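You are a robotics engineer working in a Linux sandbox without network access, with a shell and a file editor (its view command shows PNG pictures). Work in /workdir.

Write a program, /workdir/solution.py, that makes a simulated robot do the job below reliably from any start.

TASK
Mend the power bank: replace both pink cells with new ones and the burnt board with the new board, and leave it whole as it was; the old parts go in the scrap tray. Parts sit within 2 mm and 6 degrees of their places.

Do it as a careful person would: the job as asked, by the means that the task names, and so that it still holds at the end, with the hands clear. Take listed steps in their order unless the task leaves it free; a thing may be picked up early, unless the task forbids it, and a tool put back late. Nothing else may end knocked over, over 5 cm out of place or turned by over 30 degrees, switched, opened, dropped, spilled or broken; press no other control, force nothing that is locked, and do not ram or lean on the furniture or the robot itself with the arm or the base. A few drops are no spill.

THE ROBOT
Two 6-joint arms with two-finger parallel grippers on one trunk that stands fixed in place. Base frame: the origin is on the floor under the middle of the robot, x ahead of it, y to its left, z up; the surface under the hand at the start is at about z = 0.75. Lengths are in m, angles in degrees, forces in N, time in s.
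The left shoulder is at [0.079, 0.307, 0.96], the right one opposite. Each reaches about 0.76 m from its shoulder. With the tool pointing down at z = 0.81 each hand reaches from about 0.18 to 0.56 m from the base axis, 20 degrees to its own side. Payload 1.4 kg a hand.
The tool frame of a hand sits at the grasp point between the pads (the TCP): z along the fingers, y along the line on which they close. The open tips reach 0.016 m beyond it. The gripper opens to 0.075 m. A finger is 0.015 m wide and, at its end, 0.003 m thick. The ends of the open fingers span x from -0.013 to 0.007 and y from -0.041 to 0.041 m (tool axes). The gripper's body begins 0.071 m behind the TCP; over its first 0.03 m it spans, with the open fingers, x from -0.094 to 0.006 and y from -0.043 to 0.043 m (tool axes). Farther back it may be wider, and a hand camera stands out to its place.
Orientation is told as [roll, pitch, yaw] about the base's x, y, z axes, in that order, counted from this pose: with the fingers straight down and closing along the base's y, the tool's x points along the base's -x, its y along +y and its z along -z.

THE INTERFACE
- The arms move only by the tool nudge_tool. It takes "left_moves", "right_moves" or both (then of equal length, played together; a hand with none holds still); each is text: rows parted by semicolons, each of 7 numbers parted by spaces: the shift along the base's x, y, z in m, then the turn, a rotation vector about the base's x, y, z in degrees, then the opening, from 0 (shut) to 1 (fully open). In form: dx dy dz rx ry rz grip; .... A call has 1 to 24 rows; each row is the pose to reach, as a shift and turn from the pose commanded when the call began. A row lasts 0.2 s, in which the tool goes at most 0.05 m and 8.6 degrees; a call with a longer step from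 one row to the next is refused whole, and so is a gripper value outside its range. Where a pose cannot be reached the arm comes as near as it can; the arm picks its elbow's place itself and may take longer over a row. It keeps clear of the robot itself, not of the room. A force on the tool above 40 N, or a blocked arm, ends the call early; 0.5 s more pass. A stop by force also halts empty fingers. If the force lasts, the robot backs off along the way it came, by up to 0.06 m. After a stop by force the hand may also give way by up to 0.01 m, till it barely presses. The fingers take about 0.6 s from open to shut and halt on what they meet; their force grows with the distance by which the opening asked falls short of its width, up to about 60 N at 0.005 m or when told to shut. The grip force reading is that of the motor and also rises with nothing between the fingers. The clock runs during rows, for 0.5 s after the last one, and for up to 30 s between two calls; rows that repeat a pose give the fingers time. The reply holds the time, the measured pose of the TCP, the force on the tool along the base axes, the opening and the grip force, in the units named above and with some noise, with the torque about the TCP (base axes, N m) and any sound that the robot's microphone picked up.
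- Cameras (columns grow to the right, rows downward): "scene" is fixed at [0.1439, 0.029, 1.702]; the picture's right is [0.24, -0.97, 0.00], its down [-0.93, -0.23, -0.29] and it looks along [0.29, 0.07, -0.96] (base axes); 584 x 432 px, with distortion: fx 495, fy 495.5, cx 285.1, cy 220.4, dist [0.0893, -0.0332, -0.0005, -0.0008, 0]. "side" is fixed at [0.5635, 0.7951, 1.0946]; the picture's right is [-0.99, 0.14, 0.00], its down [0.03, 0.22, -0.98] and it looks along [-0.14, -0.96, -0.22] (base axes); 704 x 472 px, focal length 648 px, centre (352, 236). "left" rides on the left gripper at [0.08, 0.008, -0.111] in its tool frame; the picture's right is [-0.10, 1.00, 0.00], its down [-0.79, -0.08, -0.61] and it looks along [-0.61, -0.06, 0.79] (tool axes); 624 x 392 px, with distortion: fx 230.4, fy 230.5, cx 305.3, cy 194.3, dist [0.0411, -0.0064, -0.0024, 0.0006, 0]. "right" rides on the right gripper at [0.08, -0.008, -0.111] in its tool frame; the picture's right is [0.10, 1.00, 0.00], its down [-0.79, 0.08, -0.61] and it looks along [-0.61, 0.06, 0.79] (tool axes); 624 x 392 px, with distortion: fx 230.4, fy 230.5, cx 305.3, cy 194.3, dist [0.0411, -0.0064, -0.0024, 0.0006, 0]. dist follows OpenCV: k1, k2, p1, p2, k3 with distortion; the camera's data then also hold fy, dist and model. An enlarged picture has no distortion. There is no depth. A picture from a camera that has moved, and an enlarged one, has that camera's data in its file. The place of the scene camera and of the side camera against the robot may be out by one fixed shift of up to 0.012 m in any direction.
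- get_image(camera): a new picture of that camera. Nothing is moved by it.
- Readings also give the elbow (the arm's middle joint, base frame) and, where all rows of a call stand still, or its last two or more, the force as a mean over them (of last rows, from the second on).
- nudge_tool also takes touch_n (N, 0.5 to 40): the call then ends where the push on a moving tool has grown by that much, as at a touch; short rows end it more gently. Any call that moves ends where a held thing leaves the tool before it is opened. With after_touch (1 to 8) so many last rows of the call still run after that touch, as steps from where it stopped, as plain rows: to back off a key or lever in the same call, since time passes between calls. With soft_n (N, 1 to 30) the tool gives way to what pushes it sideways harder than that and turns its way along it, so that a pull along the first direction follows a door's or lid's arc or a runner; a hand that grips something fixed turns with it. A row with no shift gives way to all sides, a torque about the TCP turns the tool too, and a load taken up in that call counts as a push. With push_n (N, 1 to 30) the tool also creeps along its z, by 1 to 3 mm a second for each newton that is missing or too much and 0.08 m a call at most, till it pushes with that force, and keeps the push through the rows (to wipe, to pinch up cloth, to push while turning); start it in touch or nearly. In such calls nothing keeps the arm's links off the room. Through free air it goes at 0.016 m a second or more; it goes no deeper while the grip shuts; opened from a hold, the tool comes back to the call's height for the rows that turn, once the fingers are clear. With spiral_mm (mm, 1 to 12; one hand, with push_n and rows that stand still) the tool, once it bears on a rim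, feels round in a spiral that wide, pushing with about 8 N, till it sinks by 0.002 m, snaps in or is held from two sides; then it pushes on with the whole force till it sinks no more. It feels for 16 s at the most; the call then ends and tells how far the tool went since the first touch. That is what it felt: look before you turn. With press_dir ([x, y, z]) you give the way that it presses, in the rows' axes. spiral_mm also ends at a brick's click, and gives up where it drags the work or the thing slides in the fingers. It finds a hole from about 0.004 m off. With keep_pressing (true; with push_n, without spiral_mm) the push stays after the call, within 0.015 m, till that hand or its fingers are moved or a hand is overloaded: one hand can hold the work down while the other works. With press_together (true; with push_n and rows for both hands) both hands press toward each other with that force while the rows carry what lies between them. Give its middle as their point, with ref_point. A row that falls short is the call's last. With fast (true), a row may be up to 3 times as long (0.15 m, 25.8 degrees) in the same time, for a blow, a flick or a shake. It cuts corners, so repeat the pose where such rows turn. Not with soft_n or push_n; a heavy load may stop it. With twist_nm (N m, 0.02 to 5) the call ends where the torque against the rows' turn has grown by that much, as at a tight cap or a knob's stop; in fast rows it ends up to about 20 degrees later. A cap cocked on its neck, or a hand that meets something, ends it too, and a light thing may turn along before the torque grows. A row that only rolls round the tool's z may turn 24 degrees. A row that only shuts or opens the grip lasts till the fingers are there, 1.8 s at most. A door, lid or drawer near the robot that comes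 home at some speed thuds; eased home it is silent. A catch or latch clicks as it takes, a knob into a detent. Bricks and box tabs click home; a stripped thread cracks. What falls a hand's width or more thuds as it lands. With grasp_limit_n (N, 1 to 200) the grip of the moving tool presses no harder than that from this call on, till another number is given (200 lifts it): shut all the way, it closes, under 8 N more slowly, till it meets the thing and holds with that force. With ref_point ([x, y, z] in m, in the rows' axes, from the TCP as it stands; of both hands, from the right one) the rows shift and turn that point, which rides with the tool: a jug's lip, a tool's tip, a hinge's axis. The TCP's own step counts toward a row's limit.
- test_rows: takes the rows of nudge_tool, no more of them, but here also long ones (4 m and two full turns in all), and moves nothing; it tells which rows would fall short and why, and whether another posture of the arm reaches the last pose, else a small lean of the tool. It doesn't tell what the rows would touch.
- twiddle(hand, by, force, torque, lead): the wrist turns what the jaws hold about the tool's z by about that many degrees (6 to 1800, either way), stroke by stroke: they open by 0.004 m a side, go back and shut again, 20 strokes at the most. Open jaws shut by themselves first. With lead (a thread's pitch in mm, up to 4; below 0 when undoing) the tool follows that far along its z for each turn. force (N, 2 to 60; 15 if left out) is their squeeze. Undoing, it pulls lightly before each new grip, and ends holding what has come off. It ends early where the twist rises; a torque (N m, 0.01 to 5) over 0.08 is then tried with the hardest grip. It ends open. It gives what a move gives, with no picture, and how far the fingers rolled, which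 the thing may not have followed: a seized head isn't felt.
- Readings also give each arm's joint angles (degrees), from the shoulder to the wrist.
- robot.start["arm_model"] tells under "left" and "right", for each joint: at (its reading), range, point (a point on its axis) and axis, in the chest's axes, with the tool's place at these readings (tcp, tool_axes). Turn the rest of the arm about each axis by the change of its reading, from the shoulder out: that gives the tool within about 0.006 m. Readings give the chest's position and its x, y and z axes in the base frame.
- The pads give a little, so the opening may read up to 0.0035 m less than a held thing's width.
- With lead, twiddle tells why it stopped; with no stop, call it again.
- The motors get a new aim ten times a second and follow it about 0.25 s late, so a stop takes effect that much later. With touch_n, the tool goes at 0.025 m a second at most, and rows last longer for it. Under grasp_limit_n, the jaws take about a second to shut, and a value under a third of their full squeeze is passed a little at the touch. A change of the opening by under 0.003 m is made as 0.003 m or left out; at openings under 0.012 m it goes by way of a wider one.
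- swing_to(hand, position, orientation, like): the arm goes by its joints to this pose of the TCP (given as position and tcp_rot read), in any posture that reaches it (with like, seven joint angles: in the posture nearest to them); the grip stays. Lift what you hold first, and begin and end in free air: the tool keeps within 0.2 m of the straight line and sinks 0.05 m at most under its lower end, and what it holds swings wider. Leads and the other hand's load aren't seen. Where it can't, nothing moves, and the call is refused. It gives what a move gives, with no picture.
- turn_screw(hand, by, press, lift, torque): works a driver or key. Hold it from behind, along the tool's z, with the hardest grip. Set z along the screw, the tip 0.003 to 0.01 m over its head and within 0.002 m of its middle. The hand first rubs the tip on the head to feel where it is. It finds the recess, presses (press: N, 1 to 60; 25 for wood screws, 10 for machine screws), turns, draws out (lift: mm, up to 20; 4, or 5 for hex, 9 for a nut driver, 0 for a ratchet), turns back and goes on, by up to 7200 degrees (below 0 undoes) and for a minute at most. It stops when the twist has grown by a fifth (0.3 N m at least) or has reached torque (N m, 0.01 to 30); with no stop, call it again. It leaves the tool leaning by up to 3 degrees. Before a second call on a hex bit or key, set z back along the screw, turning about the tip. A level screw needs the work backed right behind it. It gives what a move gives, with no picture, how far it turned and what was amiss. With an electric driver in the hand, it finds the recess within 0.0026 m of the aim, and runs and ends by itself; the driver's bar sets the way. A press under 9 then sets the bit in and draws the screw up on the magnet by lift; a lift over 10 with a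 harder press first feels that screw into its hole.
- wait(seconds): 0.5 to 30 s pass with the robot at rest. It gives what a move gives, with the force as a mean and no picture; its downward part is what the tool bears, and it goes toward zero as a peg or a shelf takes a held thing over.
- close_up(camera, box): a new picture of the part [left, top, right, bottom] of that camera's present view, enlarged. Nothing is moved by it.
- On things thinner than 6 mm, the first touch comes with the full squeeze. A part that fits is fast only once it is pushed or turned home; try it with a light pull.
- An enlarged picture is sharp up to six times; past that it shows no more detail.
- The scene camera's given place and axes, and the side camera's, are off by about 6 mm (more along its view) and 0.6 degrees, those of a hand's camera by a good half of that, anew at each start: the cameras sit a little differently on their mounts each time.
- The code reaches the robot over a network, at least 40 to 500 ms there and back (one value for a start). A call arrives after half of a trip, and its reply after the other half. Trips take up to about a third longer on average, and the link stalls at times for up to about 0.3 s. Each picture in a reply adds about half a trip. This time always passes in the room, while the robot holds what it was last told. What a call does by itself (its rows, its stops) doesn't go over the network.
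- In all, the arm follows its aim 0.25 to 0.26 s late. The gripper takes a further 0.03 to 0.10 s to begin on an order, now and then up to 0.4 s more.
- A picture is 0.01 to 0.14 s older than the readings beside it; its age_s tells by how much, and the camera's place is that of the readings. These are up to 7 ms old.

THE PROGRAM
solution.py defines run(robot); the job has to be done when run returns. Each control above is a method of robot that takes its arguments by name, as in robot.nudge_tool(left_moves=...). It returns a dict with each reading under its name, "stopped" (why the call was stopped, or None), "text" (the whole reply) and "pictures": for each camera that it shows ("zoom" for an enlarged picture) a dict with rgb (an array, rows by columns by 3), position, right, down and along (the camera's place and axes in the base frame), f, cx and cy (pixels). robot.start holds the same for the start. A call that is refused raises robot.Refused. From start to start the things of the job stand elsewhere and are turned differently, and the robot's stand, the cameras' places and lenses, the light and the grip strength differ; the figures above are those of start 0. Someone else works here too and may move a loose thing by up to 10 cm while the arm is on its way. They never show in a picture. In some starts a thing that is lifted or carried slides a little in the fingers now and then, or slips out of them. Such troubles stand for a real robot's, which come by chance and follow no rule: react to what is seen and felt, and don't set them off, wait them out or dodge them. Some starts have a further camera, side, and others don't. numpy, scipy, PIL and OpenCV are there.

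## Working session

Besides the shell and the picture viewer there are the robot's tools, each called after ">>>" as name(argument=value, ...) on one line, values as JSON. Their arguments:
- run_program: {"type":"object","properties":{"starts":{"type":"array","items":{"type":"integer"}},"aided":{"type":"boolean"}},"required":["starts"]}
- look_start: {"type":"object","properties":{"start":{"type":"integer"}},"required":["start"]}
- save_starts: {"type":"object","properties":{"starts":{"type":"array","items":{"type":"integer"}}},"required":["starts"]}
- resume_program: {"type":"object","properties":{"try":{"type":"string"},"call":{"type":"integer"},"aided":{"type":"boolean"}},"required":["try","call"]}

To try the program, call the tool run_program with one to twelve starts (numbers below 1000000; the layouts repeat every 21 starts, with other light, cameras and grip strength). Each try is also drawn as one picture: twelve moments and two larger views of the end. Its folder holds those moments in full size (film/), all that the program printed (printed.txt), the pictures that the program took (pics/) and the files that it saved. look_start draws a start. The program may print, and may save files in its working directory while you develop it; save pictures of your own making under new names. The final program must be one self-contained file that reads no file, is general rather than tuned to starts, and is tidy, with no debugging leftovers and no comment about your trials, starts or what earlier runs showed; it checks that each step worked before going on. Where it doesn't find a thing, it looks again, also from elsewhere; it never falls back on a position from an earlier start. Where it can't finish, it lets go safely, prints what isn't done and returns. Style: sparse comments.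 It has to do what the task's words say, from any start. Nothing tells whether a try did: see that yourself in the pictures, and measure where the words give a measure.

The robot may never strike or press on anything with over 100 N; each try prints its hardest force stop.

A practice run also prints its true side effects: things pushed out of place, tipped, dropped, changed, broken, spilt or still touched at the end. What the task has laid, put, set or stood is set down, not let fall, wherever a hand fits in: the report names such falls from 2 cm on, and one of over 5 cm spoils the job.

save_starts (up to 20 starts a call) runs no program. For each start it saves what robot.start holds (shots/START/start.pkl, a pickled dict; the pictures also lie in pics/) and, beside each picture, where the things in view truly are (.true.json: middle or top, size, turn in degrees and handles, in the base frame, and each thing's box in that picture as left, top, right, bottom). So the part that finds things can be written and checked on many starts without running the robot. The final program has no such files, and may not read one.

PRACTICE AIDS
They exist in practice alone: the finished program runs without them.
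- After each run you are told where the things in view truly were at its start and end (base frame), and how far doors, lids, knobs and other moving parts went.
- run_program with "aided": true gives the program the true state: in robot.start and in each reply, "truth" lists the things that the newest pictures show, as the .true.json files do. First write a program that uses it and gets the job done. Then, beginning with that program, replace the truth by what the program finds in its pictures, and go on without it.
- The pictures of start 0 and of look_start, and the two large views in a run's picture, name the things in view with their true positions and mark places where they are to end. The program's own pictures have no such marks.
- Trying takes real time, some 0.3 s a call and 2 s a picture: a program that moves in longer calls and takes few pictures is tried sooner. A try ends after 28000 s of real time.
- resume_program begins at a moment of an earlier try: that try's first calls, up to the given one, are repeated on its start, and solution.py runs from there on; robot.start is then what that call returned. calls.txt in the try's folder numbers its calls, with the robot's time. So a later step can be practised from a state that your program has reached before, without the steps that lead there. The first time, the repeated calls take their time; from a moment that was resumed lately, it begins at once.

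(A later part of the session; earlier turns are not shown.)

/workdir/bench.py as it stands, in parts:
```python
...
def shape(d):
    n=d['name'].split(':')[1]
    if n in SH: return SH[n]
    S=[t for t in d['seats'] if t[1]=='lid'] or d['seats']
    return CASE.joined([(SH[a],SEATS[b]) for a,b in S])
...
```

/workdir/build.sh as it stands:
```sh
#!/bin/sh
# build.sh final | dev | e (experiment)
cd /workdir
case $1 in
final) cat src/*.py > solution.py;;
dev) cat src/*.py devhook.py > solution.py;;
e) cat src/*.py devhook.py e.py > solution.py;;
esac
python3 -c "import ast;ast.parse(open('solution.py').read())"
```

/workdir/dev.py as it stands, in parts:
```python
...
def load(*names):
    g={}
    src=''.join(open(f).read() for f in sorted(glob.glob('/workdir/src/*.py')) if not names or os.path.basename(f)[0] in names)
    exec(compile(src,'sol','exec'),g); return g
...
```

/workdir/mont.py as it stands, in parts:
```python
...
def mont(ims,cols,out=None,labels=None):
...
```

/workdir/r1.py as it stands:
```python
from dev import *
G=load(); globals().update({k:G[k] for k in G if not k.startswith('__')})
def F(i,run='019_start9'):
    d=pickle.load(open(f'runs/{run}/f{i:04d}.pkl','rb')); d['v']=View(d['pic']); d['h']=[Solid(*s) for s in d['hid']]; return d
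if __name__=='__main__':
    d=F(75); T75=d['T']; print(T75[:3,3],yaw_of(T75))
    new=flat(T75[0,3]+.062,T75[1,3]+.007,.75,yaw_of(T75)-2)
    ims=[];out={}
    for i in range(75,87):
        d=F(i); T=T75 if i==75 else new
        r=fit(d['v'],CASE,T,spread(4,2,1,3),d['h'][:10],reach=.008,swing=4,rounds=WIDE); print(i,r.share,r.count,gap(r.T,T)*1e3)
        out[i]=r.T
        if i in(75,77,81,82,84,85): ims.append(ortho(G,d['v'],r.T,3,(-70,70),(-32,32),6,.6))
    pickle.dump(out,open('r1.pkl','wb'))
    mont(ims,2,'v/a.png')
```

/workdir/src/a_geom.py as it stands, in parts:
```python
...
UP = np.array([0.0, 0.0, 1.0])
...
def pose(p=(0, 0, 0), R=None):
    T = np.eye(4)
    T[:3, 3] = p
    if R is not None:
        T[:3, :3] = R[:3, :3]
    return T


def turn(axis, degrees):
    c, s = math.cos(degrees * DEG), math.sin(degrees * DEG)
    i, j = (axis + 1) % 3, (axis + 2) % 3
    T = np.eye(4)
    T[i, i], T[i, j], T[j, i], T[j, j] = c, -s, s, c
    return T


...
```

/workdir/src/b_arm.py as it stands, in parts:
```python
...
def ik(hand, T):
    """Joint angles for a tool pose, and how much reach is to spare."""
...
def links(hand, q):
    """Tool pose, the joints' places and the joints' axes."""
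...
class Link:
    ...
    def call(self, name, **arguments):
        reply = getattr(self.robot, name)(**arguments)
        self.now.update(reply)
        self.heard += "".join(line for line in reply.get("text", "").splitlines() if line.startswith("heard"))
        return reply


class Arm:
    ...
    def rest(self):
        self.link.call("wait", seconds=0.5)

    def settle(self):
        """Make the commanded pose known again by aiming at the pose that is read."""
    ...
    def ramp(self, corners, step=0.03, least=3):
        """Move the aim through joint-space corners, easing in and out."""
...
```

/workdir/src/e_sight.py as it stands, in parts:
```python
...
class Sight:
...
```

View /workdir/v/a.png

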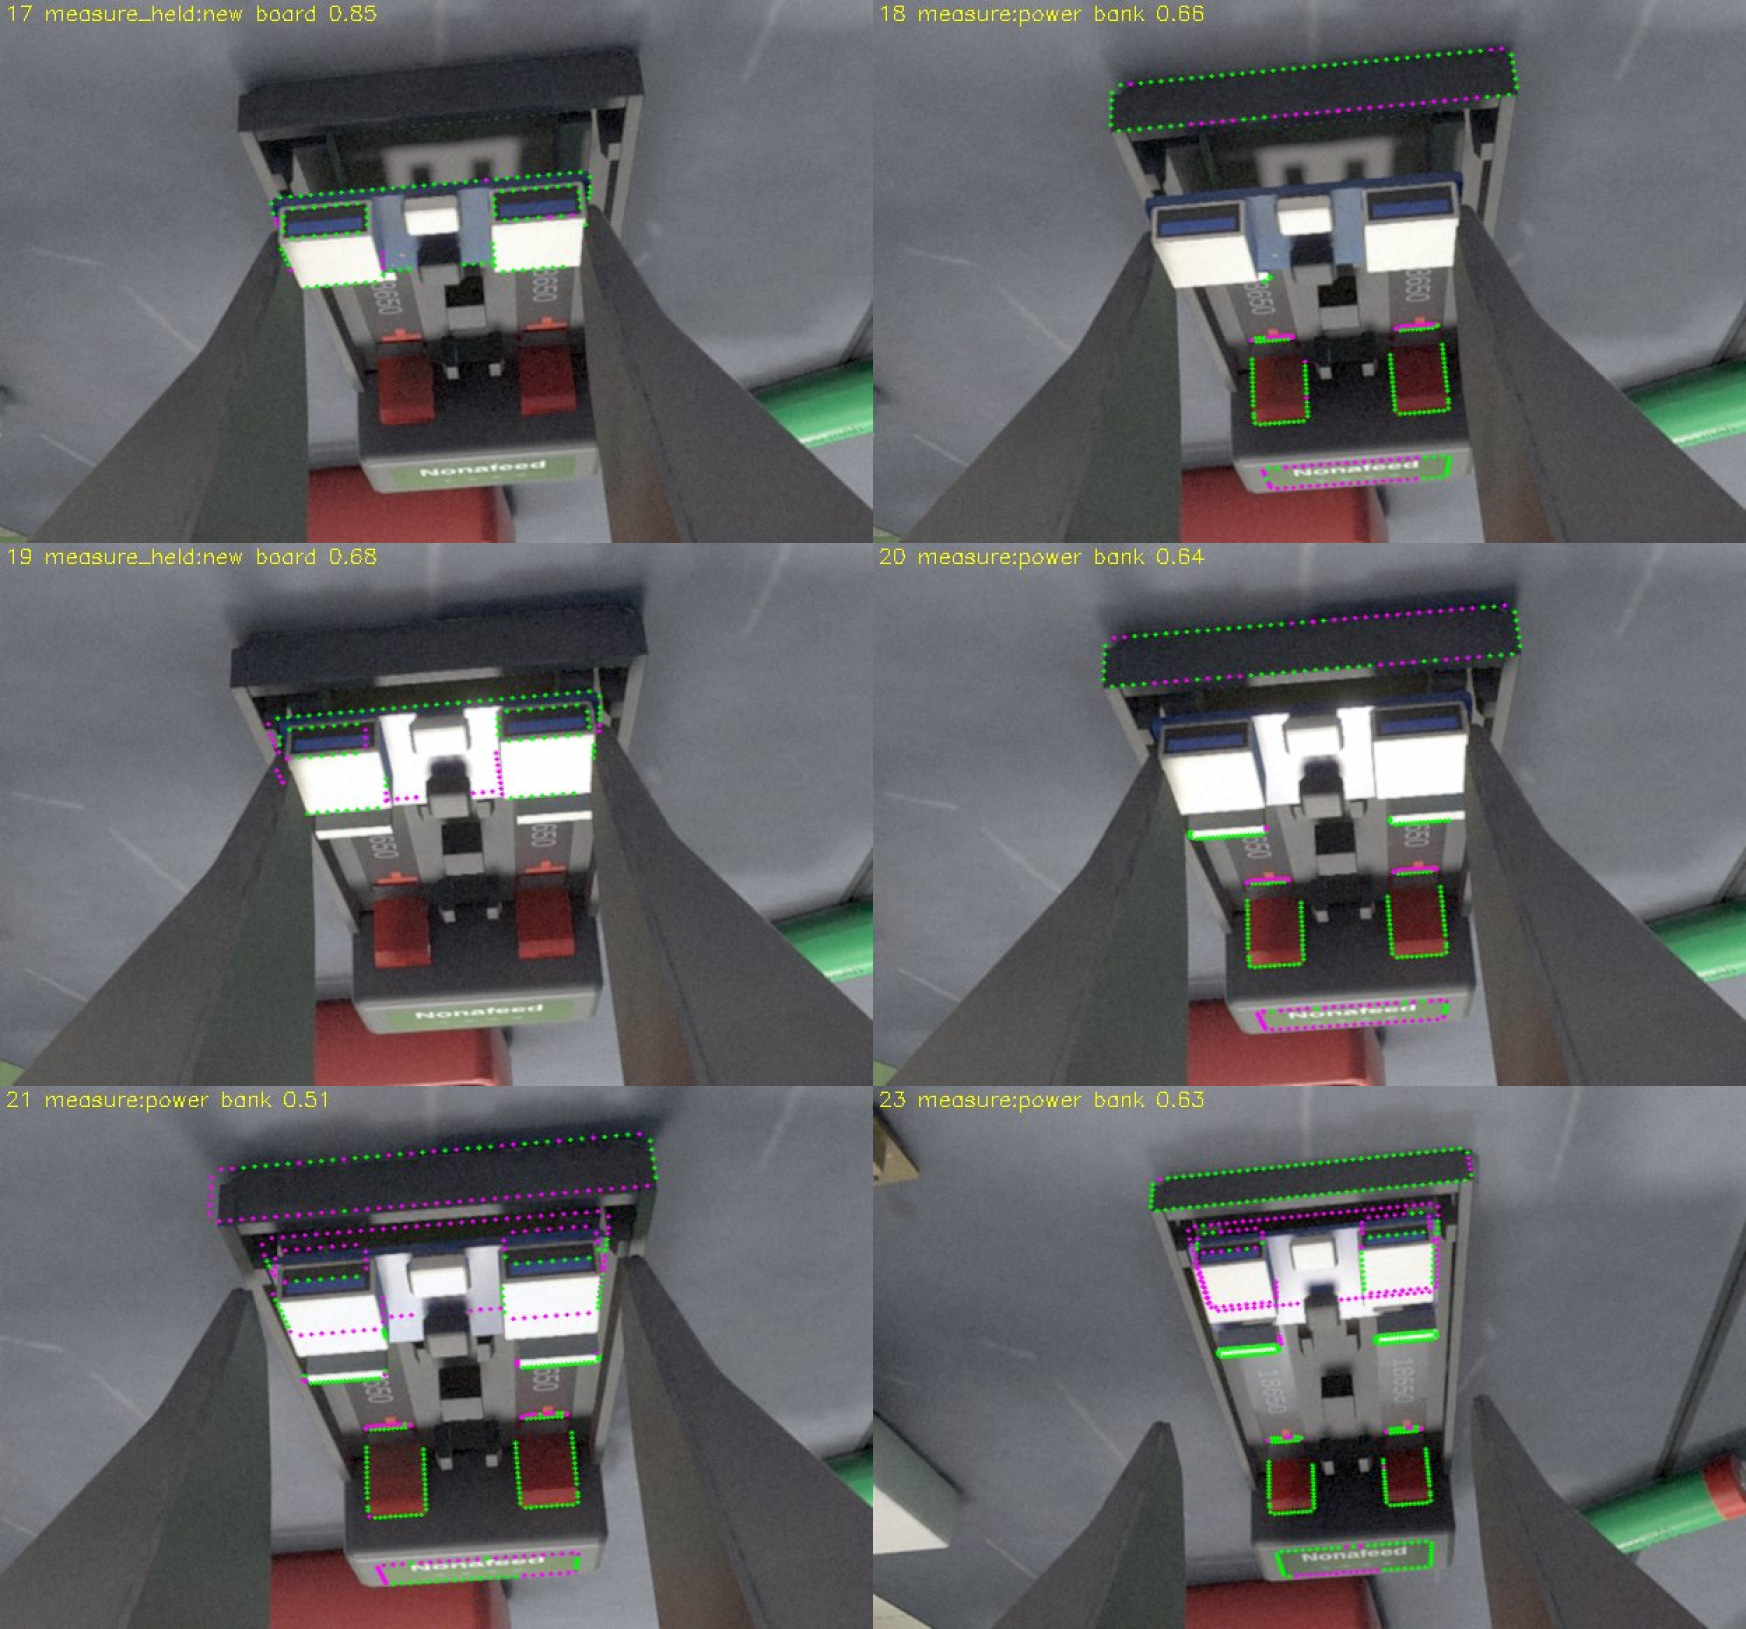

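```bash
cd /workdir; python3 - <<'E'
from r1 import *
for s in range(20):
    d=pickle.load(open(f'shots/{s}/start.pkl','rb')); p=d['pictures']['scene']
    print(s,np.array(d['left_position']),np.array(d['right_position']),np.array(d['left_tcp_rot']).round(),'cam',np.array(p['position']),np.array(p['along']),round(p['f']),p['rgb'].shape[:2],d['pictures']['left']['rgb'].shape[:2],round(d['pictures']['left']['f']),'side' in d['pictures'])
for q in ([10,-10,75,75,90,0],[10,-20,85,85,90,0],[10,-15,78,86,90,0],[10,0,70,85,90,0],[10,-25,100,85,90,0]):
    T,P,_=links('right',np.array(q,float)); print(q,T[:3,3],T[:3,2],P[2],P[4])
E
ls shots/17/pics shots/1/pics
```

```text
0 [0.29 0.41 0.97] [ 0.32 -0.24  0.97] [1. 0. 0.] cam [0.14 0.03 1.7 ] [ 0.29  0.07 -0.96] 495 (432, 584) (392, 624) 230 True
1 [0.3  0.15 1.01] [ 0.26 -0.08  1.  ] [-0. -0. -0.] cam [0.43 0.16 1.73] [-0.02 -0.17 -0.99] 423 (432, 584) (392, 624) 230 True
2 [0.26 0.09 1.02] [ 0.3  -0.14  0.97] [-0. -0. -0.] cam [ 0.55 -0.16  1.6 ] [-0.27  0.25 -0.93] 561 (432, 584) (392, 624) 230 True
3 [0.31 0.24 0.97] [ 0.27 -0.06  0.99] [-1.  0. -0.] cam [0.05 0.02 1.67] [ 0.18  0.04 -0.98] 583 (432, 584) (392, 624) 230 True
4 [0.31 0.14 1.02] [ 0.26 -0.09  1.02] [-0. -0.  0.] cam [0.5  0.15 1.77] [-0.19 -0.1  -0.98] 583 (432, 584) (392, 624) 230 True
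5 [0.29 0.43 0.97] [ 0.33 -0.21  0.99] [-0. -0.  0.] cam [ 0.1  -0.1   1.66] [ 0.29  0.24 -0.93] 571 (432, 584) (392, 624) 230 True
6 [0.29 0.42 0.97] [ 0.28 -0.18  1.01] [0. 0. 0.] cam [0.3  0.01 1.73] [ 0.07  0.06 -1.  ] 505 (432, 584) (392, 624) 230 True
7 [0.32 0.09 0.97] [ 0.31 -0.24  0.97] [-0.  0. -0.] cam [0.16 0.01 1.66] [ 0.24 -0.16 -0.96] 502 (432, 584) (392, 624) 230 True
8 [0.27 0.06 0.97] [ 0.29 -0.17  1.02] [ 0. -0.  0.] cam [0.47 0.29 1.7 ] [-0.1  -0.33 -0.94] 548 (432, 584) (392, 624) 230 True
9 [0.27 0.05 0.97] [ 0.31 -0.24  0.97] [ 0. -0. -0.] cam [0.53 0.04 1.63] [-0.27 -0.18 -0.95] 583 (432, 584) (392, 624) 230 True
10 [0.27 0.45 1.02] [ 0.3  -0.15  0.97] [1. 0. 0.] cam [0.38 0.07 1.79] [ 0.12 -0.07 -0.99] 583 (432, 584) (392, 624) 230 True
11 [0.3  0.14 0.97] [ 0.25 -0.1   1.02] [ 0.  0. -0.] cam [0.52 0.14 2.08] [-0.18  0.   -0.98] 583 (432, 584) (392, 624) 230 True
12 [0.27 0.06 0.97] [ 0.32 -0.23  0.99] [-0. -0. -0.] cam [ 0.53 -0.01  1.7 ] [-0.21  0.05 -0.98] 473 (432, 584) (392, 624) 230 True
13 [0.29 0.43 0.97] [ 0.34 -0.2   0.97] [1. 0. 0.] cam [0.48 0.06 1.72] [-0.19  0.02 -0.98] 560 (432, 584) (392, 624) 230 True
14 [0.27 0.02 0.97] [ 0.32 -0.32  1.01] [ 0. -0. -0.] cam [ 0.22 -0.28  1.66] [ 0.06  0.22 -0.97] 583 (432, 584) (392, 624) 230 True
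15 [0.3  0.15 1.03] [ 0.29 -0.15  0.97] [-0.  0.  0.] cam [0.68 0.25 1.94] [-0.37 -0.19 -0.91] 583 (432, 584) (392, 624) 230 True
16 [0.27 0.03 0.97] [ 0.31 -0.24  1.  ] [-0. -0. -0.] cam [ 0.33 -0.05  1.68] [-0.11  0.   -0.99] 583 (432, 584) (392, 624) 230 True
17 [0.24 0.49 0.97] [ 0.32 -0.1   0.97] [1. 0. 0.] cam [0.15 0.16 1.78] [ 0.3  -0.2  -0.93] 541 (432, 584) (392, 624) 230 True
18 [0.31 0.11 0.97] [ 0.3  -0.14  1.  ] [-0.  0. -0.] cam [ 0.6  -0.17  1.99] [-0.2   0.18 -0.96] 583 (432, 584) (392, 624) 230 True
19 [0.27 0.01 0.99] [ 0.29 -0.26  1.01] [-0. -0. -0.] cam [0.6  0.09 2.01] [-0.31 -0.11 -0.94] 583 (432, 584) (392, 624) 230 True
[10, -10, 75, 75, 90, 0] [ 0.35 -0.25  1.17] [ 0.63  0.11 -0.77] [ 0.03 -0.3   1.22] [ 0.28 -0.26  1.32]
[10, -20, 85, 85, 90, 0] [ 0.27 -0.26  1.14] [ 0.49  0.09 -0.87] [-0.01 -0.31  1.21] [ 0.22 -0.27  1.3 ]
[10, -15, 78, 86, 90, 0] [ 0.29 -0.26  1.15] [ 0.51  0.09 -0.86] [ 0.01 -0.31  1.22] [ 0.24 -0.27  1.32]
[10, 0, 70, 85, 90, 0] [ 0.35 -0.25  1.13] [ 0.42  0.07 -0.91] [ 0.08 -0.3   1.22] [ 0.32 -0.25  1.3 ]
[10, -25, 100, 85, 90, 0] [ 0.23 -0.27  1.08] [ 0.34  0.06 -0.94] [-0.03 -0.32  1.2 ] [ 0.21 -0.27  1.25]
shots/1/pics:
000_left.json
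000_left.png
000_left.true.json
000_right.json
000_right.png
000_right.true.json
000_scene.json
000_scene.png
000_scene.true.json
000_side.json
000_side.png
000_side.true.json

shots/17/pics:
000_left.json
000_left.png
000_left.true.json
000_right.json
000_right.png
000_right.true.json
000_scene.json
000_scene.png
000_scene.true.json
000_side.json
000_side.png
000_side.true.json
```

```bash
cd /workdir; cat > e.py <<'E'
def run(robot):
    s=Sight(robot); out={}
    def keep(n,cam):
        out[n]=dict(pic=s.link.call('get_image',camera=cam)['pictures'][cam],now={k:v for k,v in s.link.now.items() if k not in('pictures','arm_model','text')})
    for a in s.arms.values():
        a.settle(); T=a.T
        a.ramp([ik(a.hand,pose(T[:3,3]+UP*(1.12-T[2,3])*t,turn(1,-30*t)@T))[0] for t in(.33,.66,1)])
    for a in s.arms.values():
        a.ramp([np.array([-12,-20,88,84,90,0.])]); a.rest()
    keep('scene','scene')
    for h,a in s.arms.items():
        keep(h+'0',h)
        a.ramp([np.array([25,-15,88,84,90,0.])]); a.rest(); keep(h+'1',h)
        a.ramp([np.array([-12,-20,88,84,90,0.])])
    pickle.dump(out,open('survey.pkl','wb'))
E
./build.sh e
```

```text
(no output)
```

>>> run_program(starts=[0,1,4,5,6,10,13,14,17,3], aided=true)

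```text
start 0: the program ran to its end; ended at 24 s after 19 calls; force stops 0; side effects: none; picture: runs/030_start0/film.png
truly, at the start (base frame, m): power bank case middle [0.455, -0.157, 0.763], turned -107.0 degrees; new board middle [0.521, 0.118, 0.766], turned -146.0 degrees; new green cell middle [0.629, 0.052, 0.759], turned 116.0 degrees; new green cell middle [0.519, -0.003, 0.759], turned 127.0 degrees; white power bank lid middle [0.46, -0.144, 0.768], turned -107.0 degrees; burnt board middle [0.471, -0.108, 0.763], turned -107.0 degrees; scrap tray top [0.368, -0.04, 0.754], turned -66.0 degrees; large water bottle middle [0.366, -0.395, 0.907], turned -95.0 degrees; red scrap tray middle [0.368, -0.04, 0.765], turned -66.0 degrees; clear swing hood middle [0.474, -0.575, 0.943], turned to -0.0 degrees (shut 0.0, open 72.0); white glue spreader middle [0.629, -0.29, 0.753], turned -127.0 degrees; blue swing-hood box middle [0.482, -0.583, 0.912], turned -135.0 degrees; tall black gift box lid middle [0.563, -0.543, 0.946], turned -135.0 degrees; tall black gift box middle [0.563, -0.543, 0.92], turned -135.0 degrees; warmer switch middle [0.637, -0.051, 0.783], slid to -0.0 (shut 0.0, open 0.016); white spares tray middle [0.547, 0.15, 0.756], turned -146.0 degrees
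truly, at the end (base frame, m): power bank case middle [0.455, -0.157, 0.763], turned -107.0 degrees; new board middle [0.521, 0.118, 0.766], turned -146.0 degrees; new green cell middle [0.629, 0.052, 0.759], turned 116.0 degrees; new green cell middle [0.519, -0.003, 0.759], turned 127.0 degrees; white power bank lid middle [0.46, -0.144, 0.768], turned -107.0 degrees; burnt board middle [0.471, -0.108, 0.763], turned -107.0 degrees; scrap tray top [0.368, -0.04, 0.754], turned -66.0 degrees; blue bottle cap middle [0.366, -0.395, 1.061], turned -95.0 degrees; large water bottle middle [0.366, -0.395, 0.907], turned -95.0 degrees; clear swing hood middle [0.474, -0.575, 0.943], turned to -0.0 degrees (shut 0.0, open 72.0); blue swing-hood box middle [0.482, -0.583, 0.912], turned -135.0 degrees; tall black gift box lid middle [0.563, -0.543, 0.946], turned -135.0 degrees; white lotion bottle cap middle [0.482, -0.68, 1.048], turned -108.0 degrees; steel wristwatch middle [0.35, -0.685, 0.899], turned -107.0 degrees; tall black gift box middle [0.563, -0.543, 0.92], turned -135.0 degrees; pink lip care carton middle [0.533, -0.621, 0.932], turned -115.0 degrees
truly, parts that move: clear swing hood turns from 0 (shut) to 72 (open) degrees: -0 at the start, -0 to -0 on the way, -0 at the end; warmer switch slides from 0 (shut) to 16 (open) mm: -0 at the start, -0 to -0 on the way, -0 at the end
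  w  w  w  w

start 1: the program ran to its end; ended at 30 s after 20 calls; force stops 0; side effects: none; picture: runs/030_start1/film.png
truly, at the start (base frame, m): power bank case middle [0.493, 0.057, 0.763], turned -110.0 degrees; new board middle [0.467, 0.175, 0.766], turned -90.0 degrees; new green cell middle [0.404, -0.022, 0.759], turned -117.0 degrees; new green cell middle [0.518, 0.341, 0.759], turned -25.0 degrees; white power bank lid middle [0.498, 0.07, 0.768], turned -110.0 degrees; burnt board middle [0.511, 0.105, 0.763], turned -110.0 degrees; scrap tray top [0.517, -0.083, 0.754], turned 92.0 degrees; white spares tray middle [0.455, 0.215, 0.756], turned -90.0 degrees; red scrap tray middle [0.517, -0.083, 0.765], turned 92.0 degrees; warmer switch middle [0.637, 0.164, 0.783], slid to -0.0 (shut 0.0, open 0.016)
truly, at the end (base frame, m): power bank case middle [0.493, 0.057, 0.763], turned -110.0 degrees; new board middle [0.467, 0.175, 0.766], turned -90.0 degrees; new green cell middle [0.404, -0.022, 0.759], turned -117.0 degrees; new green cell middle [0.518, 0.341, 0.759], turned -25.0 degrees; white power bank lid middle [0.498, 0.07, 0.768], turned -110.0 degrees; burnt board middle [0.511, 0.105, 0.763], turned -110.0 degrees; scrap tray top [0.517, -0.083, 0.754], turned 92.0 degrees; white spares tray middle [0.455, 0.215, 0.756], turned -90.0 degrees; blue bottle cap middle [0.688, -0.271, 1.061], turned -50.0 degrees
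truly, parts that move: warmer switch slides from 0 (shut) to 16 (open) mm: -0 at the start, -0 to -0 on the way, -0 at the end
  >> c4 nudge_tool None ['right hand out of reach, approached as far as the arm can: row 7 (row 7: joint 4 at its end (1 is at the shoulder); short by 0.01 m and 2.0 degrees)']
  w  w  w  w

start 4: the program ran to its end; ended at 29 s after 19 calls; force stops 0; side effects: none; picture: runs/030_start4/film.png
truly, at the start (base frame, m): power bank case middle [0.473, -0.01, 0.763], turned -79.0 degrees; new board middle [0.477, 0.146, 0.766], turned -85.0 degrees; new green cell middle [0.387, 0.316, 0.759], turned 132.0 degrees; new green cell middle [0.401, 0.153, 0.763], turned 162.0 degrees; white power bank lid middle [0.47, 0.004, 0.768], turned -79.0 degrees; burnt board middle [0.464, 0.04, 0.763], turned -79.0 degrees; scrap tray top [0.612, -0.086, 0.754], turned -46.0 degrees; white spares tray middle [0.462, 0.185, 0.756], turned -85.0 degrees; warmer switch middle [0.637, 0.114, 0.783], slid to -0.0 (shut 0.0, open 0.016); red scrap tray middle [0.612, -0.086, 0.765], turned -46.0 degrees
truly, at the end (base frame, m): power bank case middle [0.473, -0.01, 0.763], turned -79.0 degrees; new board middle [0.477, 0.146, 0.766], turned -85.0 degrees; new green cell middle [0.387, 0.316, 0.759], turned 132.0 degrees; new green cell middle [0.401, 0.153, 0.763], turned 162.0 degrees; white power bank lid middle [0.47, 0.004, 0.768], turned -79.0 degrees; burnt board middle [0.464, 0.04, 0.763], turned -79.0 degrees; scrap tray top [0.612, -0.086, 0.754], turned -46.0 degrees; blue bottle cap middle [0.688, -0.321, 1.061], turned -50.0 degrees; white spares tray middle [0.462, 0.185, 0.756], turned -85.0 degrees
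truly, parts that move: warmer switch slides from 0 (shut) to 16 (open) mm: -0 at the start, -0 to -0 on the way, -0 at the end
  w  w  w  w

start 5: the program ran to its end; ended at 25 s after 19 calls; force stops 0; side effects: none; picture: runs/030_start5/film.png
truly, at the start (base frame, m): power bank case middle [0.444, -0.125, 0.763], turned 178.0 degrees; new board middle [0.527, 0.183, 0.766], turned -131.0 degrees; new green cell middle [0.582, 0.08, 0.759], turned 164.0 degrees; new green cell middle [0.632, 0.134, 0.759], turned -23.0 degrees; white power bank lid middle [0.458, -0.125, 0.768], turned 178.0 degrees; burnt board middle [0.494, -0.127, 0.763], turned 178.0 degrees; scrap tray top [0.392, 0.08, 0.754], turned -154.0 degrees; blue bottle cap middle [0.366, -0.325, 1.061], turned -95.0 degrees; large water bottle middle [0.366, -0.325, 0.907], turned -95.0 degrees; clear swing hood middle [0.473, -0.505, 0.943], turned to -0.0 degrees (shut 0.0, open 72.0); blue swing-hood box middle [0.482, -0.512, 0.912], turned -135.0 degrees; tall black gift box lid middle [0.563, -0.472, 0.946], turned -135.0 degrees; tall black gift box middle [0.563, -0.472, 0.92], turned -135.0 degrees; red scrap tray middle [0.392, 0.08, 0.765], turned -154.0 degrees; white glue spreader middle [0.629, -0.22, 0.753], turned -127.0 degrees; white spares tray middle [0.544, 0.221, 0.756], turned -131.0 degrees
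truly, at the end (base frame, m): power bank case middle [0.444, -0.125, 0.763], turned 178.0 degrees; new board middle [0.527, 0.183, 0.766], turned -131.0 degrees; new green cell middle [0.582, 0.08, 0.759], turned 164.0 degrees; new green cell middle [0.632, 0.134, 0.759], turned -23.0 degrees; white power bank lid middle [0.458, -0.125, 0.768], turned 178.0 degrees; burnt board middle [0.494, -0.127, 0.763], turned 178.0 degrees; scrap tray top [0.392, 0.08, 0.754], turned -154.0 degrees; blue bottle cap middle [0.366, -0.325, 1.061], turned -95.0 degrees; large water bottle middle [0.366, -0.325, 0.907], turned -95.0 degrees; clear swing hood middle [0.473, -0.505, 0.943], turned to -0.0 degrees (shut 0.0, open 72.0); white lotion bottle cap middle [0.482, -0.609, 1.048], turned -108.0 degrees; blue swing-hood box middle [0.482, -0.512, 0.912], turned -135.0 degrees; steel wristwatch middle [0.35, -0.615, 0.899], turned -107.0 degrees; tall black gift box lid middle [0.563, -0.472, 0.946], turned -135.0 degrees; watch bracelet end middle [0.381, -0.624, 0.897], turned to -0.0 degrees (shut 0.0, open 100.0); white lotion bottle middle [0.482, -0.609, 0.968], turned -108.0 degrees
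truly, parts that move: clear swing hood turns from 0 (shut) to 72 (open) degrees: -0 at the start, -0 to -0 on the way, -0 at the end; watch bracelet end turns from 0 (shut) to 100 (open) degrees: -0 at the start, -0 to -0 on the way, -0 at the end
  w  w  w  w

start 6: the program ran to its end; ended at 25 s after 19 calls; force stops 0; side effects: none; picture: runs/030_start6/film.png
truly, at the start (base frame, m): power bank case middle [0.523, -0.149, 0.763], turned -100.0 degrees; new board middle [0.62, 0.11, 0.766], turned -144.0 degrees; new green cell middle [0.469, 0.116, 0.759], turned -133.0 degrees; new green cell middle [0.618, -0.069, 0.759], turned -55.0 degrees; white power bank lid middle [0.525, -0.135, 0.768], turned -100.0 degrees; burnt board middle [0.532, -0.098, 0.763], turned -100.0 degrees; scrap tray top [0.426, -0.041, 0.754], turned 126.0 degrees; blue bottle cap middle [0.436, -0.325, 1.061], turned -95.0 degrees; large water bottle middle [0.436, -0.325, 0.907], turned -95.0 degrees; red scrap tray middle [0.426, -0.041, 0.765], turned 126.0 degrees; clear swing hood middle [0.544, -0.505, 0.943], turned to -0.0 degrees (shut 0.0, open 72.0); blue swing-hood box middle [0.552, -0.512, 0.912], turned -135.0 degrees
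truly, at the end (base frame, m): power bank case middle [0.523, -0.149, 0.763], turned -100.0 degrees; new board middle [0.62, 0.11, 0.766], turned -144.0 degrees; new green cell middle [0.469, 0.116, 0.759], turned -133.0 degrees; new green cell middle [0.618, -0.069, 0.759], turned -55.0 degrees; white power bank lid middle [0.525, -0.135, 0.768], turned -100.0 degrees; burnt board middle [0.532, -0.098, 0.763], turned -100.0 degrees; scrap tray top [0.426, -0.041, 0.754], turned 126.0 degrees; blue bottle cap middle [0.436, -0.325, 1.061], turned -95.0 degrees; large water bottle middle [0.436, -0.325, 0.907], turned -95.0 degrees; clear swing hood middle [0.544, -0.505, 0.943], turned to -0.0 degrees (shut 0.0, open 72.0); steel wristwatch middle [0.42, -0.615, 0.899], turned -107.0 degrees; white lotion bottle cap middle [0.553, -0.609, 1.048], turned -108.0 degrees; blue swing-hood box middle [0.552, -0.512, 0.912], turned -135.0 degrees; watch bracelet end middle [0.451, -0.624, 0.897], turned to -0.0 degrees (shut 0.0, open 100.0); white lotion bottle middle [0.553, -0.609, 0.968], turned -108.0 degrees; tall black gift box lid middle [0.634, -0.472, 0.946], turned -135.0 degrees
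truly, parts that move: clear swing hood turns from 0 (shut) to 72 (open) degrees: -0 at the start, -0 to -0 on the way, -0 at the end; watch bracelet end turns from 0 (shut) to 100 (open) degrees: -0 at the start, -0 to -0 on the way, -0 at the end
  w  w  w  w

start 10: the program ran to its end; ended at 30 s after 19 calls; force stops 0; side effects: none; picture: runs/030_start10/film.png
truly, at the start (base frame, m): power bank case middle [0.461, -0.065, 0.763], turned -79.0 degrees; new board middle [0.495, 0.056, 0.766], turned -83.0 degrees; new green cell middle [0.597, 0.2, 0.759], turned 167.0 degrees; new green cell middle [0.606, 0.088, 0.759], turned -60.0 degrees; white power bank lid middle [0.458, -0.052, 0.768], turned -79.0 degrees; burnt board middle [0.451, -0.015, 0.763], turned -79.0 degrees; scrap tray top [0.635, -0.092, 0.754], turned -38.0 degrees; white spares tray middle [0.478, 0.095, 0.756], turned -83.0 degrees; red scrap tray middle [0.635, -0.092, 0.765], turned -38.0 degrees; antistatic brush middle [0.618, 0.499, 0.804], turned -86.0 degrees
truly, at the end (base frame, m): power bank case middle [0.461, -0.065, 0.763], turned -79.0 degrees; new board middle [0.495, 0.056, 0.766], turned -83.0 degrees; new green cell middle [0.597, 0.2, 0.759], turned 167.0 degrees; new green cell middle [0.606, 0.088, 0.759], turned -60.0 degrees; white power bank lid middle [0.458, -0.052, 0.768], turned -79.0 degrees; burnt board middle [0.451, -0.015, 0.763], turned -79.0 degrees; scrap tray top [0.635, -0.092, 0.754], turned -38.0 degrees
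  w  w  w  w

start 13: the program ran to its end; ended at 27 s after 19 calls; force stops 0; side effects: none; picture: runs/030_start13/film.png
truly, at the start (base frame, m): power bank case middle [0.503, -0.114, 0.763], turned -154.0 degrees; new board middle [0.487, 0.141, 0.766], turned -142.0 degrees; new green cell middle [0.556, 0.063, 0.759], turned 62.0 degrees; new green cell middle [0.582, 0.296, 0.759], turned -47.0 degrees; white power bank lid middle [0.516, -0.108, 0.768], turned -154.0 degrees; burnt board middle [0.549, -0.092, 0.763], turned -154.0 degrees; scrap tray top [0.354, -0.037, 0.754], turned 50.0 degrees; large water bottle middle [0.366, -0.325, 0.907], turned -95.0 degrees; blue bottle cap middle [0.366, -0.325, 1.061], turned -95.0 degrees; red scrap tray middle [0.354, -0.037, 0.765], turned 50.0 degrees; clear swing hood middle [0.473, -0.505, 0.943], turned to -0.0 degrees (shut 0.0, open 72.0); blue swing-hood box middle [0.482, -0.512, 0.912], turned -135.0 degrees; tall black gift box lid middle [0.563, -0.472, 0.946], turned -135.0 degrees; tall black gift box middle [0.563, -0.472, 0.92], turned -135.0 degrees; white glue spreader middle [0.629, -0.22, 0.753], turned -127.0 degrees; white spares tray middle [0.511, 0.174, 0.756], turned -142.0 degrees
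truly, at the end (base frame, m): power bank case middle [0.503, -0.114, 0.763], turned -154.0 degrees; new board middle [0.487, 0.141, 0.766], turned -142.0 degrees; new green cell middle [0.556, 0.063, 0.759], turned 62.0 degrees; new green cell middle [0.582, 0.296, 0.759], turned -47.0 degrees; white power bank lid middle [0.516, -0.108, 0.768], turned -154.0 degrees; burnt board middle [0.549, -0.092, 0.763], turned -154.0 degrees; scrap tray top [0.354, -0.037, 0.754], turned 50.0 degrees; blue bottle cap middle [0.366, -0.325, 1.061], turned -95.0 degrees; large water bottle middle [0.366, -0.325, 0.907], turned -95.0 degrees; clear swing hood middle [0.473, -0.505, 0.943], turned to -0.0 degrees (shut 0.0, open 72.0); white lotion bottle cap middle [0.482, -0.609, 1.048], turned -108.0 degrees; blue swing-hood box middle [0.482, -0.512, 0.912], turned -135.0 degrees; steel wristwatch middle [0.35, -0.615, 0.899], turned -107.0 degrees; tall black gift box lid middle [0.563, -0.472, 0.946], turned -135.0 degrees; white lotion bottle middle [0.482, -0.609, 0.968], turned -108.0 degrees; watch bracelet end middle [0.381, -0.624, 0.897], turned to -0.0 degrees (shut 0.0, open 100.0)
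truly, parts that move: clear swing hood turns from 0 (shut) to 72 (open) degrees: -0 at the start, -0 to -0 on the way, -0 at the end; watch bracelet end turns from 0 (shut) to 100 (open) degrees: -0 at the start, -0 to -0 on the way, -0 at the end
  w  w  w  w

start 14: the program ran to its end; ended at 34 s after 20 calls; force stops 0; side effects: none; picture: runs/030_start14/film.png
truly, at the start (base frame, m): power bank case middle [0.486, -0.126, 0.763], turned -108.0 degrees; new board middle [0.356, 0.023, 0.766], turned -88.0 degrees; new green cell middle [0.253, -0.158, 0.759], turned -65.0 degrees; new green cell middle [0.32, -0.055, 0.759], turned 174.0 degrees; white power bank lid middle [0.49, -0.112, 0.768], turned -108.0 degrees; scrap tray top [0.305, -0.265, 0.754], turned -90.0 degrees; white spares tray middle [0.343, 0.062, 0.756], turned -88.0 degrees; blue bottle cap middle [0.538, -0.421, 1.061], turned -50.0 degrees; red scrap tray middle [0.305, -0.265, 0.765], turned -90.0 degrees; large water bottle middle [0.538, -0.421, 0.907], turned -50.0 degrees; warmer switch middle [0.487, 0.014, 0.783], slid to -0.0 (shut 0.0, open 0.016); screen warmer middle [0.57, 0.08, 0.785], turned -90.0 degrees; blue opening pick middle [0.489, 0.235, 0.75], turned -81.0 degrees; blue opening pick middle [0.529, 0.236, 0.75], turned -100.0 degrees; clear beaker middle [0.495, 0.355, 0.853], turned -90.0 degrees; blue opening pick middle [0.569, 0.236, 0.75], turned -95.0 degrees
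truly, at the end (base frame, m): power bank case middle [0.486, -0.126, 0.763], turned -108.0 degrees; new board middle [0.356, 0.023, 0.766], turned -88.0 degrees; new green cell middle [0.253, -0.158, 0.759], turned -65.0 degrees; new green cell middle [0.32, -0.055, 0.759], turned 174.0 degrees; white power bank lid middle [0.49, -0.112, 0.768], turned -108.0 degrees; scrap tray top [0.305, -0.265, 0.754], turned -90.0 degrees; blue bottle cap middle [0.538, -0.421, 1.061], turned -50.0 degrees; clear beaker middle [0.495, 0.355, 0.853], turned -90.0 degrees; antistatic brush middle [0.418, 0.449, 0.804], turned -86.0 degrees; large water bottle middle [0.538, -0.421, 0.907], turned -50.0 degrees; red scrap tray middle [0.305, -0.265, 0.765], turned -90.0 degrees; water-damaged green board middle [0.505, 0.495, 0.802], turned -86.0 degrees; grey tool pot middle [0.6, 0.34, 0.84], turned -90.0 degrees; blue opening pick middle [0.489, 0.235, 0.75], turned -81.0 degrees
truly, parts that move: warmer switch slides from 0 (shut) to 16 (open) mm: -0 at the start, -0 to -0 on the way, -0 at the end; kitchen scale tare button slides from 0 (shut) to 2 (open) mm: -0 at the start, -0 to -0 on the way, -0 at the end
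  >> c2 nudge_tool None ['left hand out of reach, approached as far as the arm can: row 6 (row 6: joint 4 at its end (1 is at the shoulder); short by 0.026 m and 4.0 degrees)']
  w  w  w  w

start 17: the program ran to its end; ended at 27 s after 20 calls; force stops 0; side effects: none; picture: runs/030_start17/film.png
truly, at the start (base frame, m): power bank case middle [0.55, 0.118, 0.763], turned -47.0 degrees; new board middle [0.489, 0.03, 0.766], turned -45.0 degrees; new green cell middle [0.342, 0.031, 0.759], turned -42.0 degrees; new green cell middle [0.675, 0.042, 0.759], turned -68.0 degrees; white power bank lid middle [0.541, 0.128, 0.768], turned -47.0 degrees; burnt board middle [0.516, 0.155, 0.763], turned -47.0 degrees; scrap tray top [0.638, -0.13, 0.754], turned -57.0 degrees; kitchen scale tare button middle [0.176, 0.523, 0.819], slid to -0.0 (shut 0.0, open 0.002); water-damaged green board middle [0.289, 0.495, 0.802], turned -41.0 degrees; antistatic brush middle [0.26, 0.401, 0.804], turned -41.0 degrees; kitchen scale middle [0.198, 0.622, 0.809], turned -45.0 degrees; clear beaker middle [0.382, 0.389, 0.853], turned -45.0 degrees; bath start key middle [0.428, 0.533, 0.85], slid to -0.0 (shut 0.0, open 0.002); bath lid middle [0.465, 0.607, 0.915], turned to -0.0 degrees (shut 0.0, open 105.0); grey tool pot middle [0.467, 0.453, 0.84], turned -45.0 degrees; ultrasonic bath middle [0.461, 0.603, 0.855], turned -45.0 degrees
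truly, at the end (base frame, m): power bank case middle [0.55, 0.118, 0.763], turned -47.0 degrees; new board middle [0.489, 0.03, 0.766], turned -45.0 degrees; new green cell middle [0.342, 0.031, 0.759], turned -42.0 degrees; new green cell middle [0.675, 0.042, 0.759], turned -68.0 degrees; white power bank lid middle [0.541, 0.128, 0.768], turned -47.0 degrees; burnt board middle [0.516, 0.155, 0.763], turned -47.0 degrees; scrap tray top [0.638, -0.13, 0.754], turned -57.0 degrees; clear beaker middle [0.382, 0.389, 0.853], turned -45.0 degrees; antistatic brush middle [0.26, 0.401, 0.804], turned -41.0 degrees; water-damaged green board middle [0.289, 0.495, 0.802], turned -41.0 degrees; grey tool pot middle [0.467, 0.453, 0.84], turned -45.0 degrees; bath lid middle [0.465, 0.607, 0.915], turned to -0.0 degrees (shut 0.0, open 105.0); kitchen scale middle [0.198, 0.622, 0.809], turned -45.0 degrees; blue opening pick middle [0.462, 0.3, 0.75], turned -36.0 degrees; ultrasonic bath middle [0.461, 0.603, 0.855], turned -45.0 degrees; blue opening pick middle [0.49, 0.329, 0.75], turned -55.0 degrees
truly, parts that move: kitchen scale tare button slides from 0 (shut) to 2 (open) mm: -0 at the start, -0 to -0 on the way, -0 at the end; bath start key slides from 0 (shut) to 2 (open) mm: -0 at the start, -0 to -0 on the way, -0 at the end; bath lid turns from 0 (shut) to 105 (open) degrees: -0 at the start, -0 to -0 on the way, -0 at the end
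  >> c2 nudge_tool None ['left hand out of reach, approached as far as the arm can: row 8 (row 8: joint 4 at its end (1 is at the shoulder); short by 0.01 m and 2.0 degrees)']
  w  w  w  w

start 3: the program ran to its end; ended at 25 s after 20 calls; force stops 0; side effects: none; picture: runs/030_start3/film.png
truly, at the start (base frame, m): power bank case middle [0.305, 0.038, 0.763], turned -100.0 degrees; new board middle [0.377, 0.202, 0.766], turned -112.0 degrees; new green cell middle [0.367, 0.317, 0.763], turned 39.0 degrees; new green cell middle [0.452, 0.077, 0.759], turned -78.0 degrees; white power bank lid middle [0.308, 0.051, 0.768], turned -100.0 degrees; burnt board middle [0.314, 0.088, 0.763], turned -100.0 degrees; scrap tray top [0.305, -0.115, 0.754], turned -90.0 degrees; white spares tray middle [0.381, 0.244, 0.756], turned -112.0 degrees; red scrap tray middle [0.305, -0.115, 0.765], turned -90.0 degrees; warmer switch middle [0.487, 0.164, 0.783], slid to -0.0 (shut 0.0, open 0.016); screen warmer middle [0.57, 0.23, 0.785], turned -90.0 degrees; blue opening pick middle [0.488, 0.385, 0.75], turned -81.0 degrees; blue opening pick middle [0.529, 0.386, 0.75], turned -100.0 degrees; clear beaker middle [0.495, 0.505, 0.853], turned -90.0 degrees; blue bottle cap middle [0.538, -0.271, 1.061], turned -50.0 degrees; large water bottle middle [0.538, -0.271, 0.907], turned -50.0 degrees
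truly, at the end (base frame, m): power bank case middle [0.305, 0.038, 0.763], turned -100.0 degrees; new board middle [0.377, 0.202, 0.766], turned -112.0 degrees; new green cell middle [0.367, 0.317, 0.763], turned 39.0 degrees; new green cell middle [0.452, 0.077, 0.759], turned -78.0 degrees; white power bank lid middle [0.308, 0.051, 0.768], turned -100.0 degrees; burnt board middle [0.314, 0.088, 0.763], turned -100.0 degrees; scrap tray top [0.305, -0.115, 0.754], turned -90.0 degrees; blue bottle cap middle [0.538, -0.271, 1.061], turned -50.0 degrees; large water bottle middle [0.538, -0.271, 0.907], turned -50.0 degrees; clear beaker middle [0.495, 0.505, 0.853], turned -90.0 degrees; white spares tray middle [0.381, 0.244, 0.756], turned -112.0 degrees; red scrap tray middle [0.305, -0.115, 0.765], turned -90.0 degrees; blue opening pick middle [0.488, 0.385, 0.75], turned -81.0 degrees; warmer switch middle [0.487, 0.164, 0.783], slid to -0.0 (shut 0.0, open 0.016)
truly, parts that move: warmer switch slides from 0 (shut) to 16 (open) mm: -0 at the start, -0 to -0 on the way, -0 at the end
  >> c4 nudge_tool None ['right hand out of reach, approached as far as the arm can: row 6 (row 6: joint 4 at its end (1 is at the shoulder); short by 0.01 m and 2.0 degrees)']
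  w  w  w  w
```

```bash
cd /workdir; python3 - <<'E'
from r1 import *
ims=[]
for s in (0,1,5,10,14,17):
    d=pickle.load(open(f'runs/030_start{s}/survey.pkl','rb'))
    for k in ('scene','right0','right1','left1'):
        im=d[k]['pic']['rgb'][:,:,::-1]; ims.append(cv2.resize(im,(500,int(500*im.shape[0]/im.shape[1])),interpolation=cv2.INTER_AREA))
mont(ims,4,'v/a.png')
E
```

```text
(no output)
```

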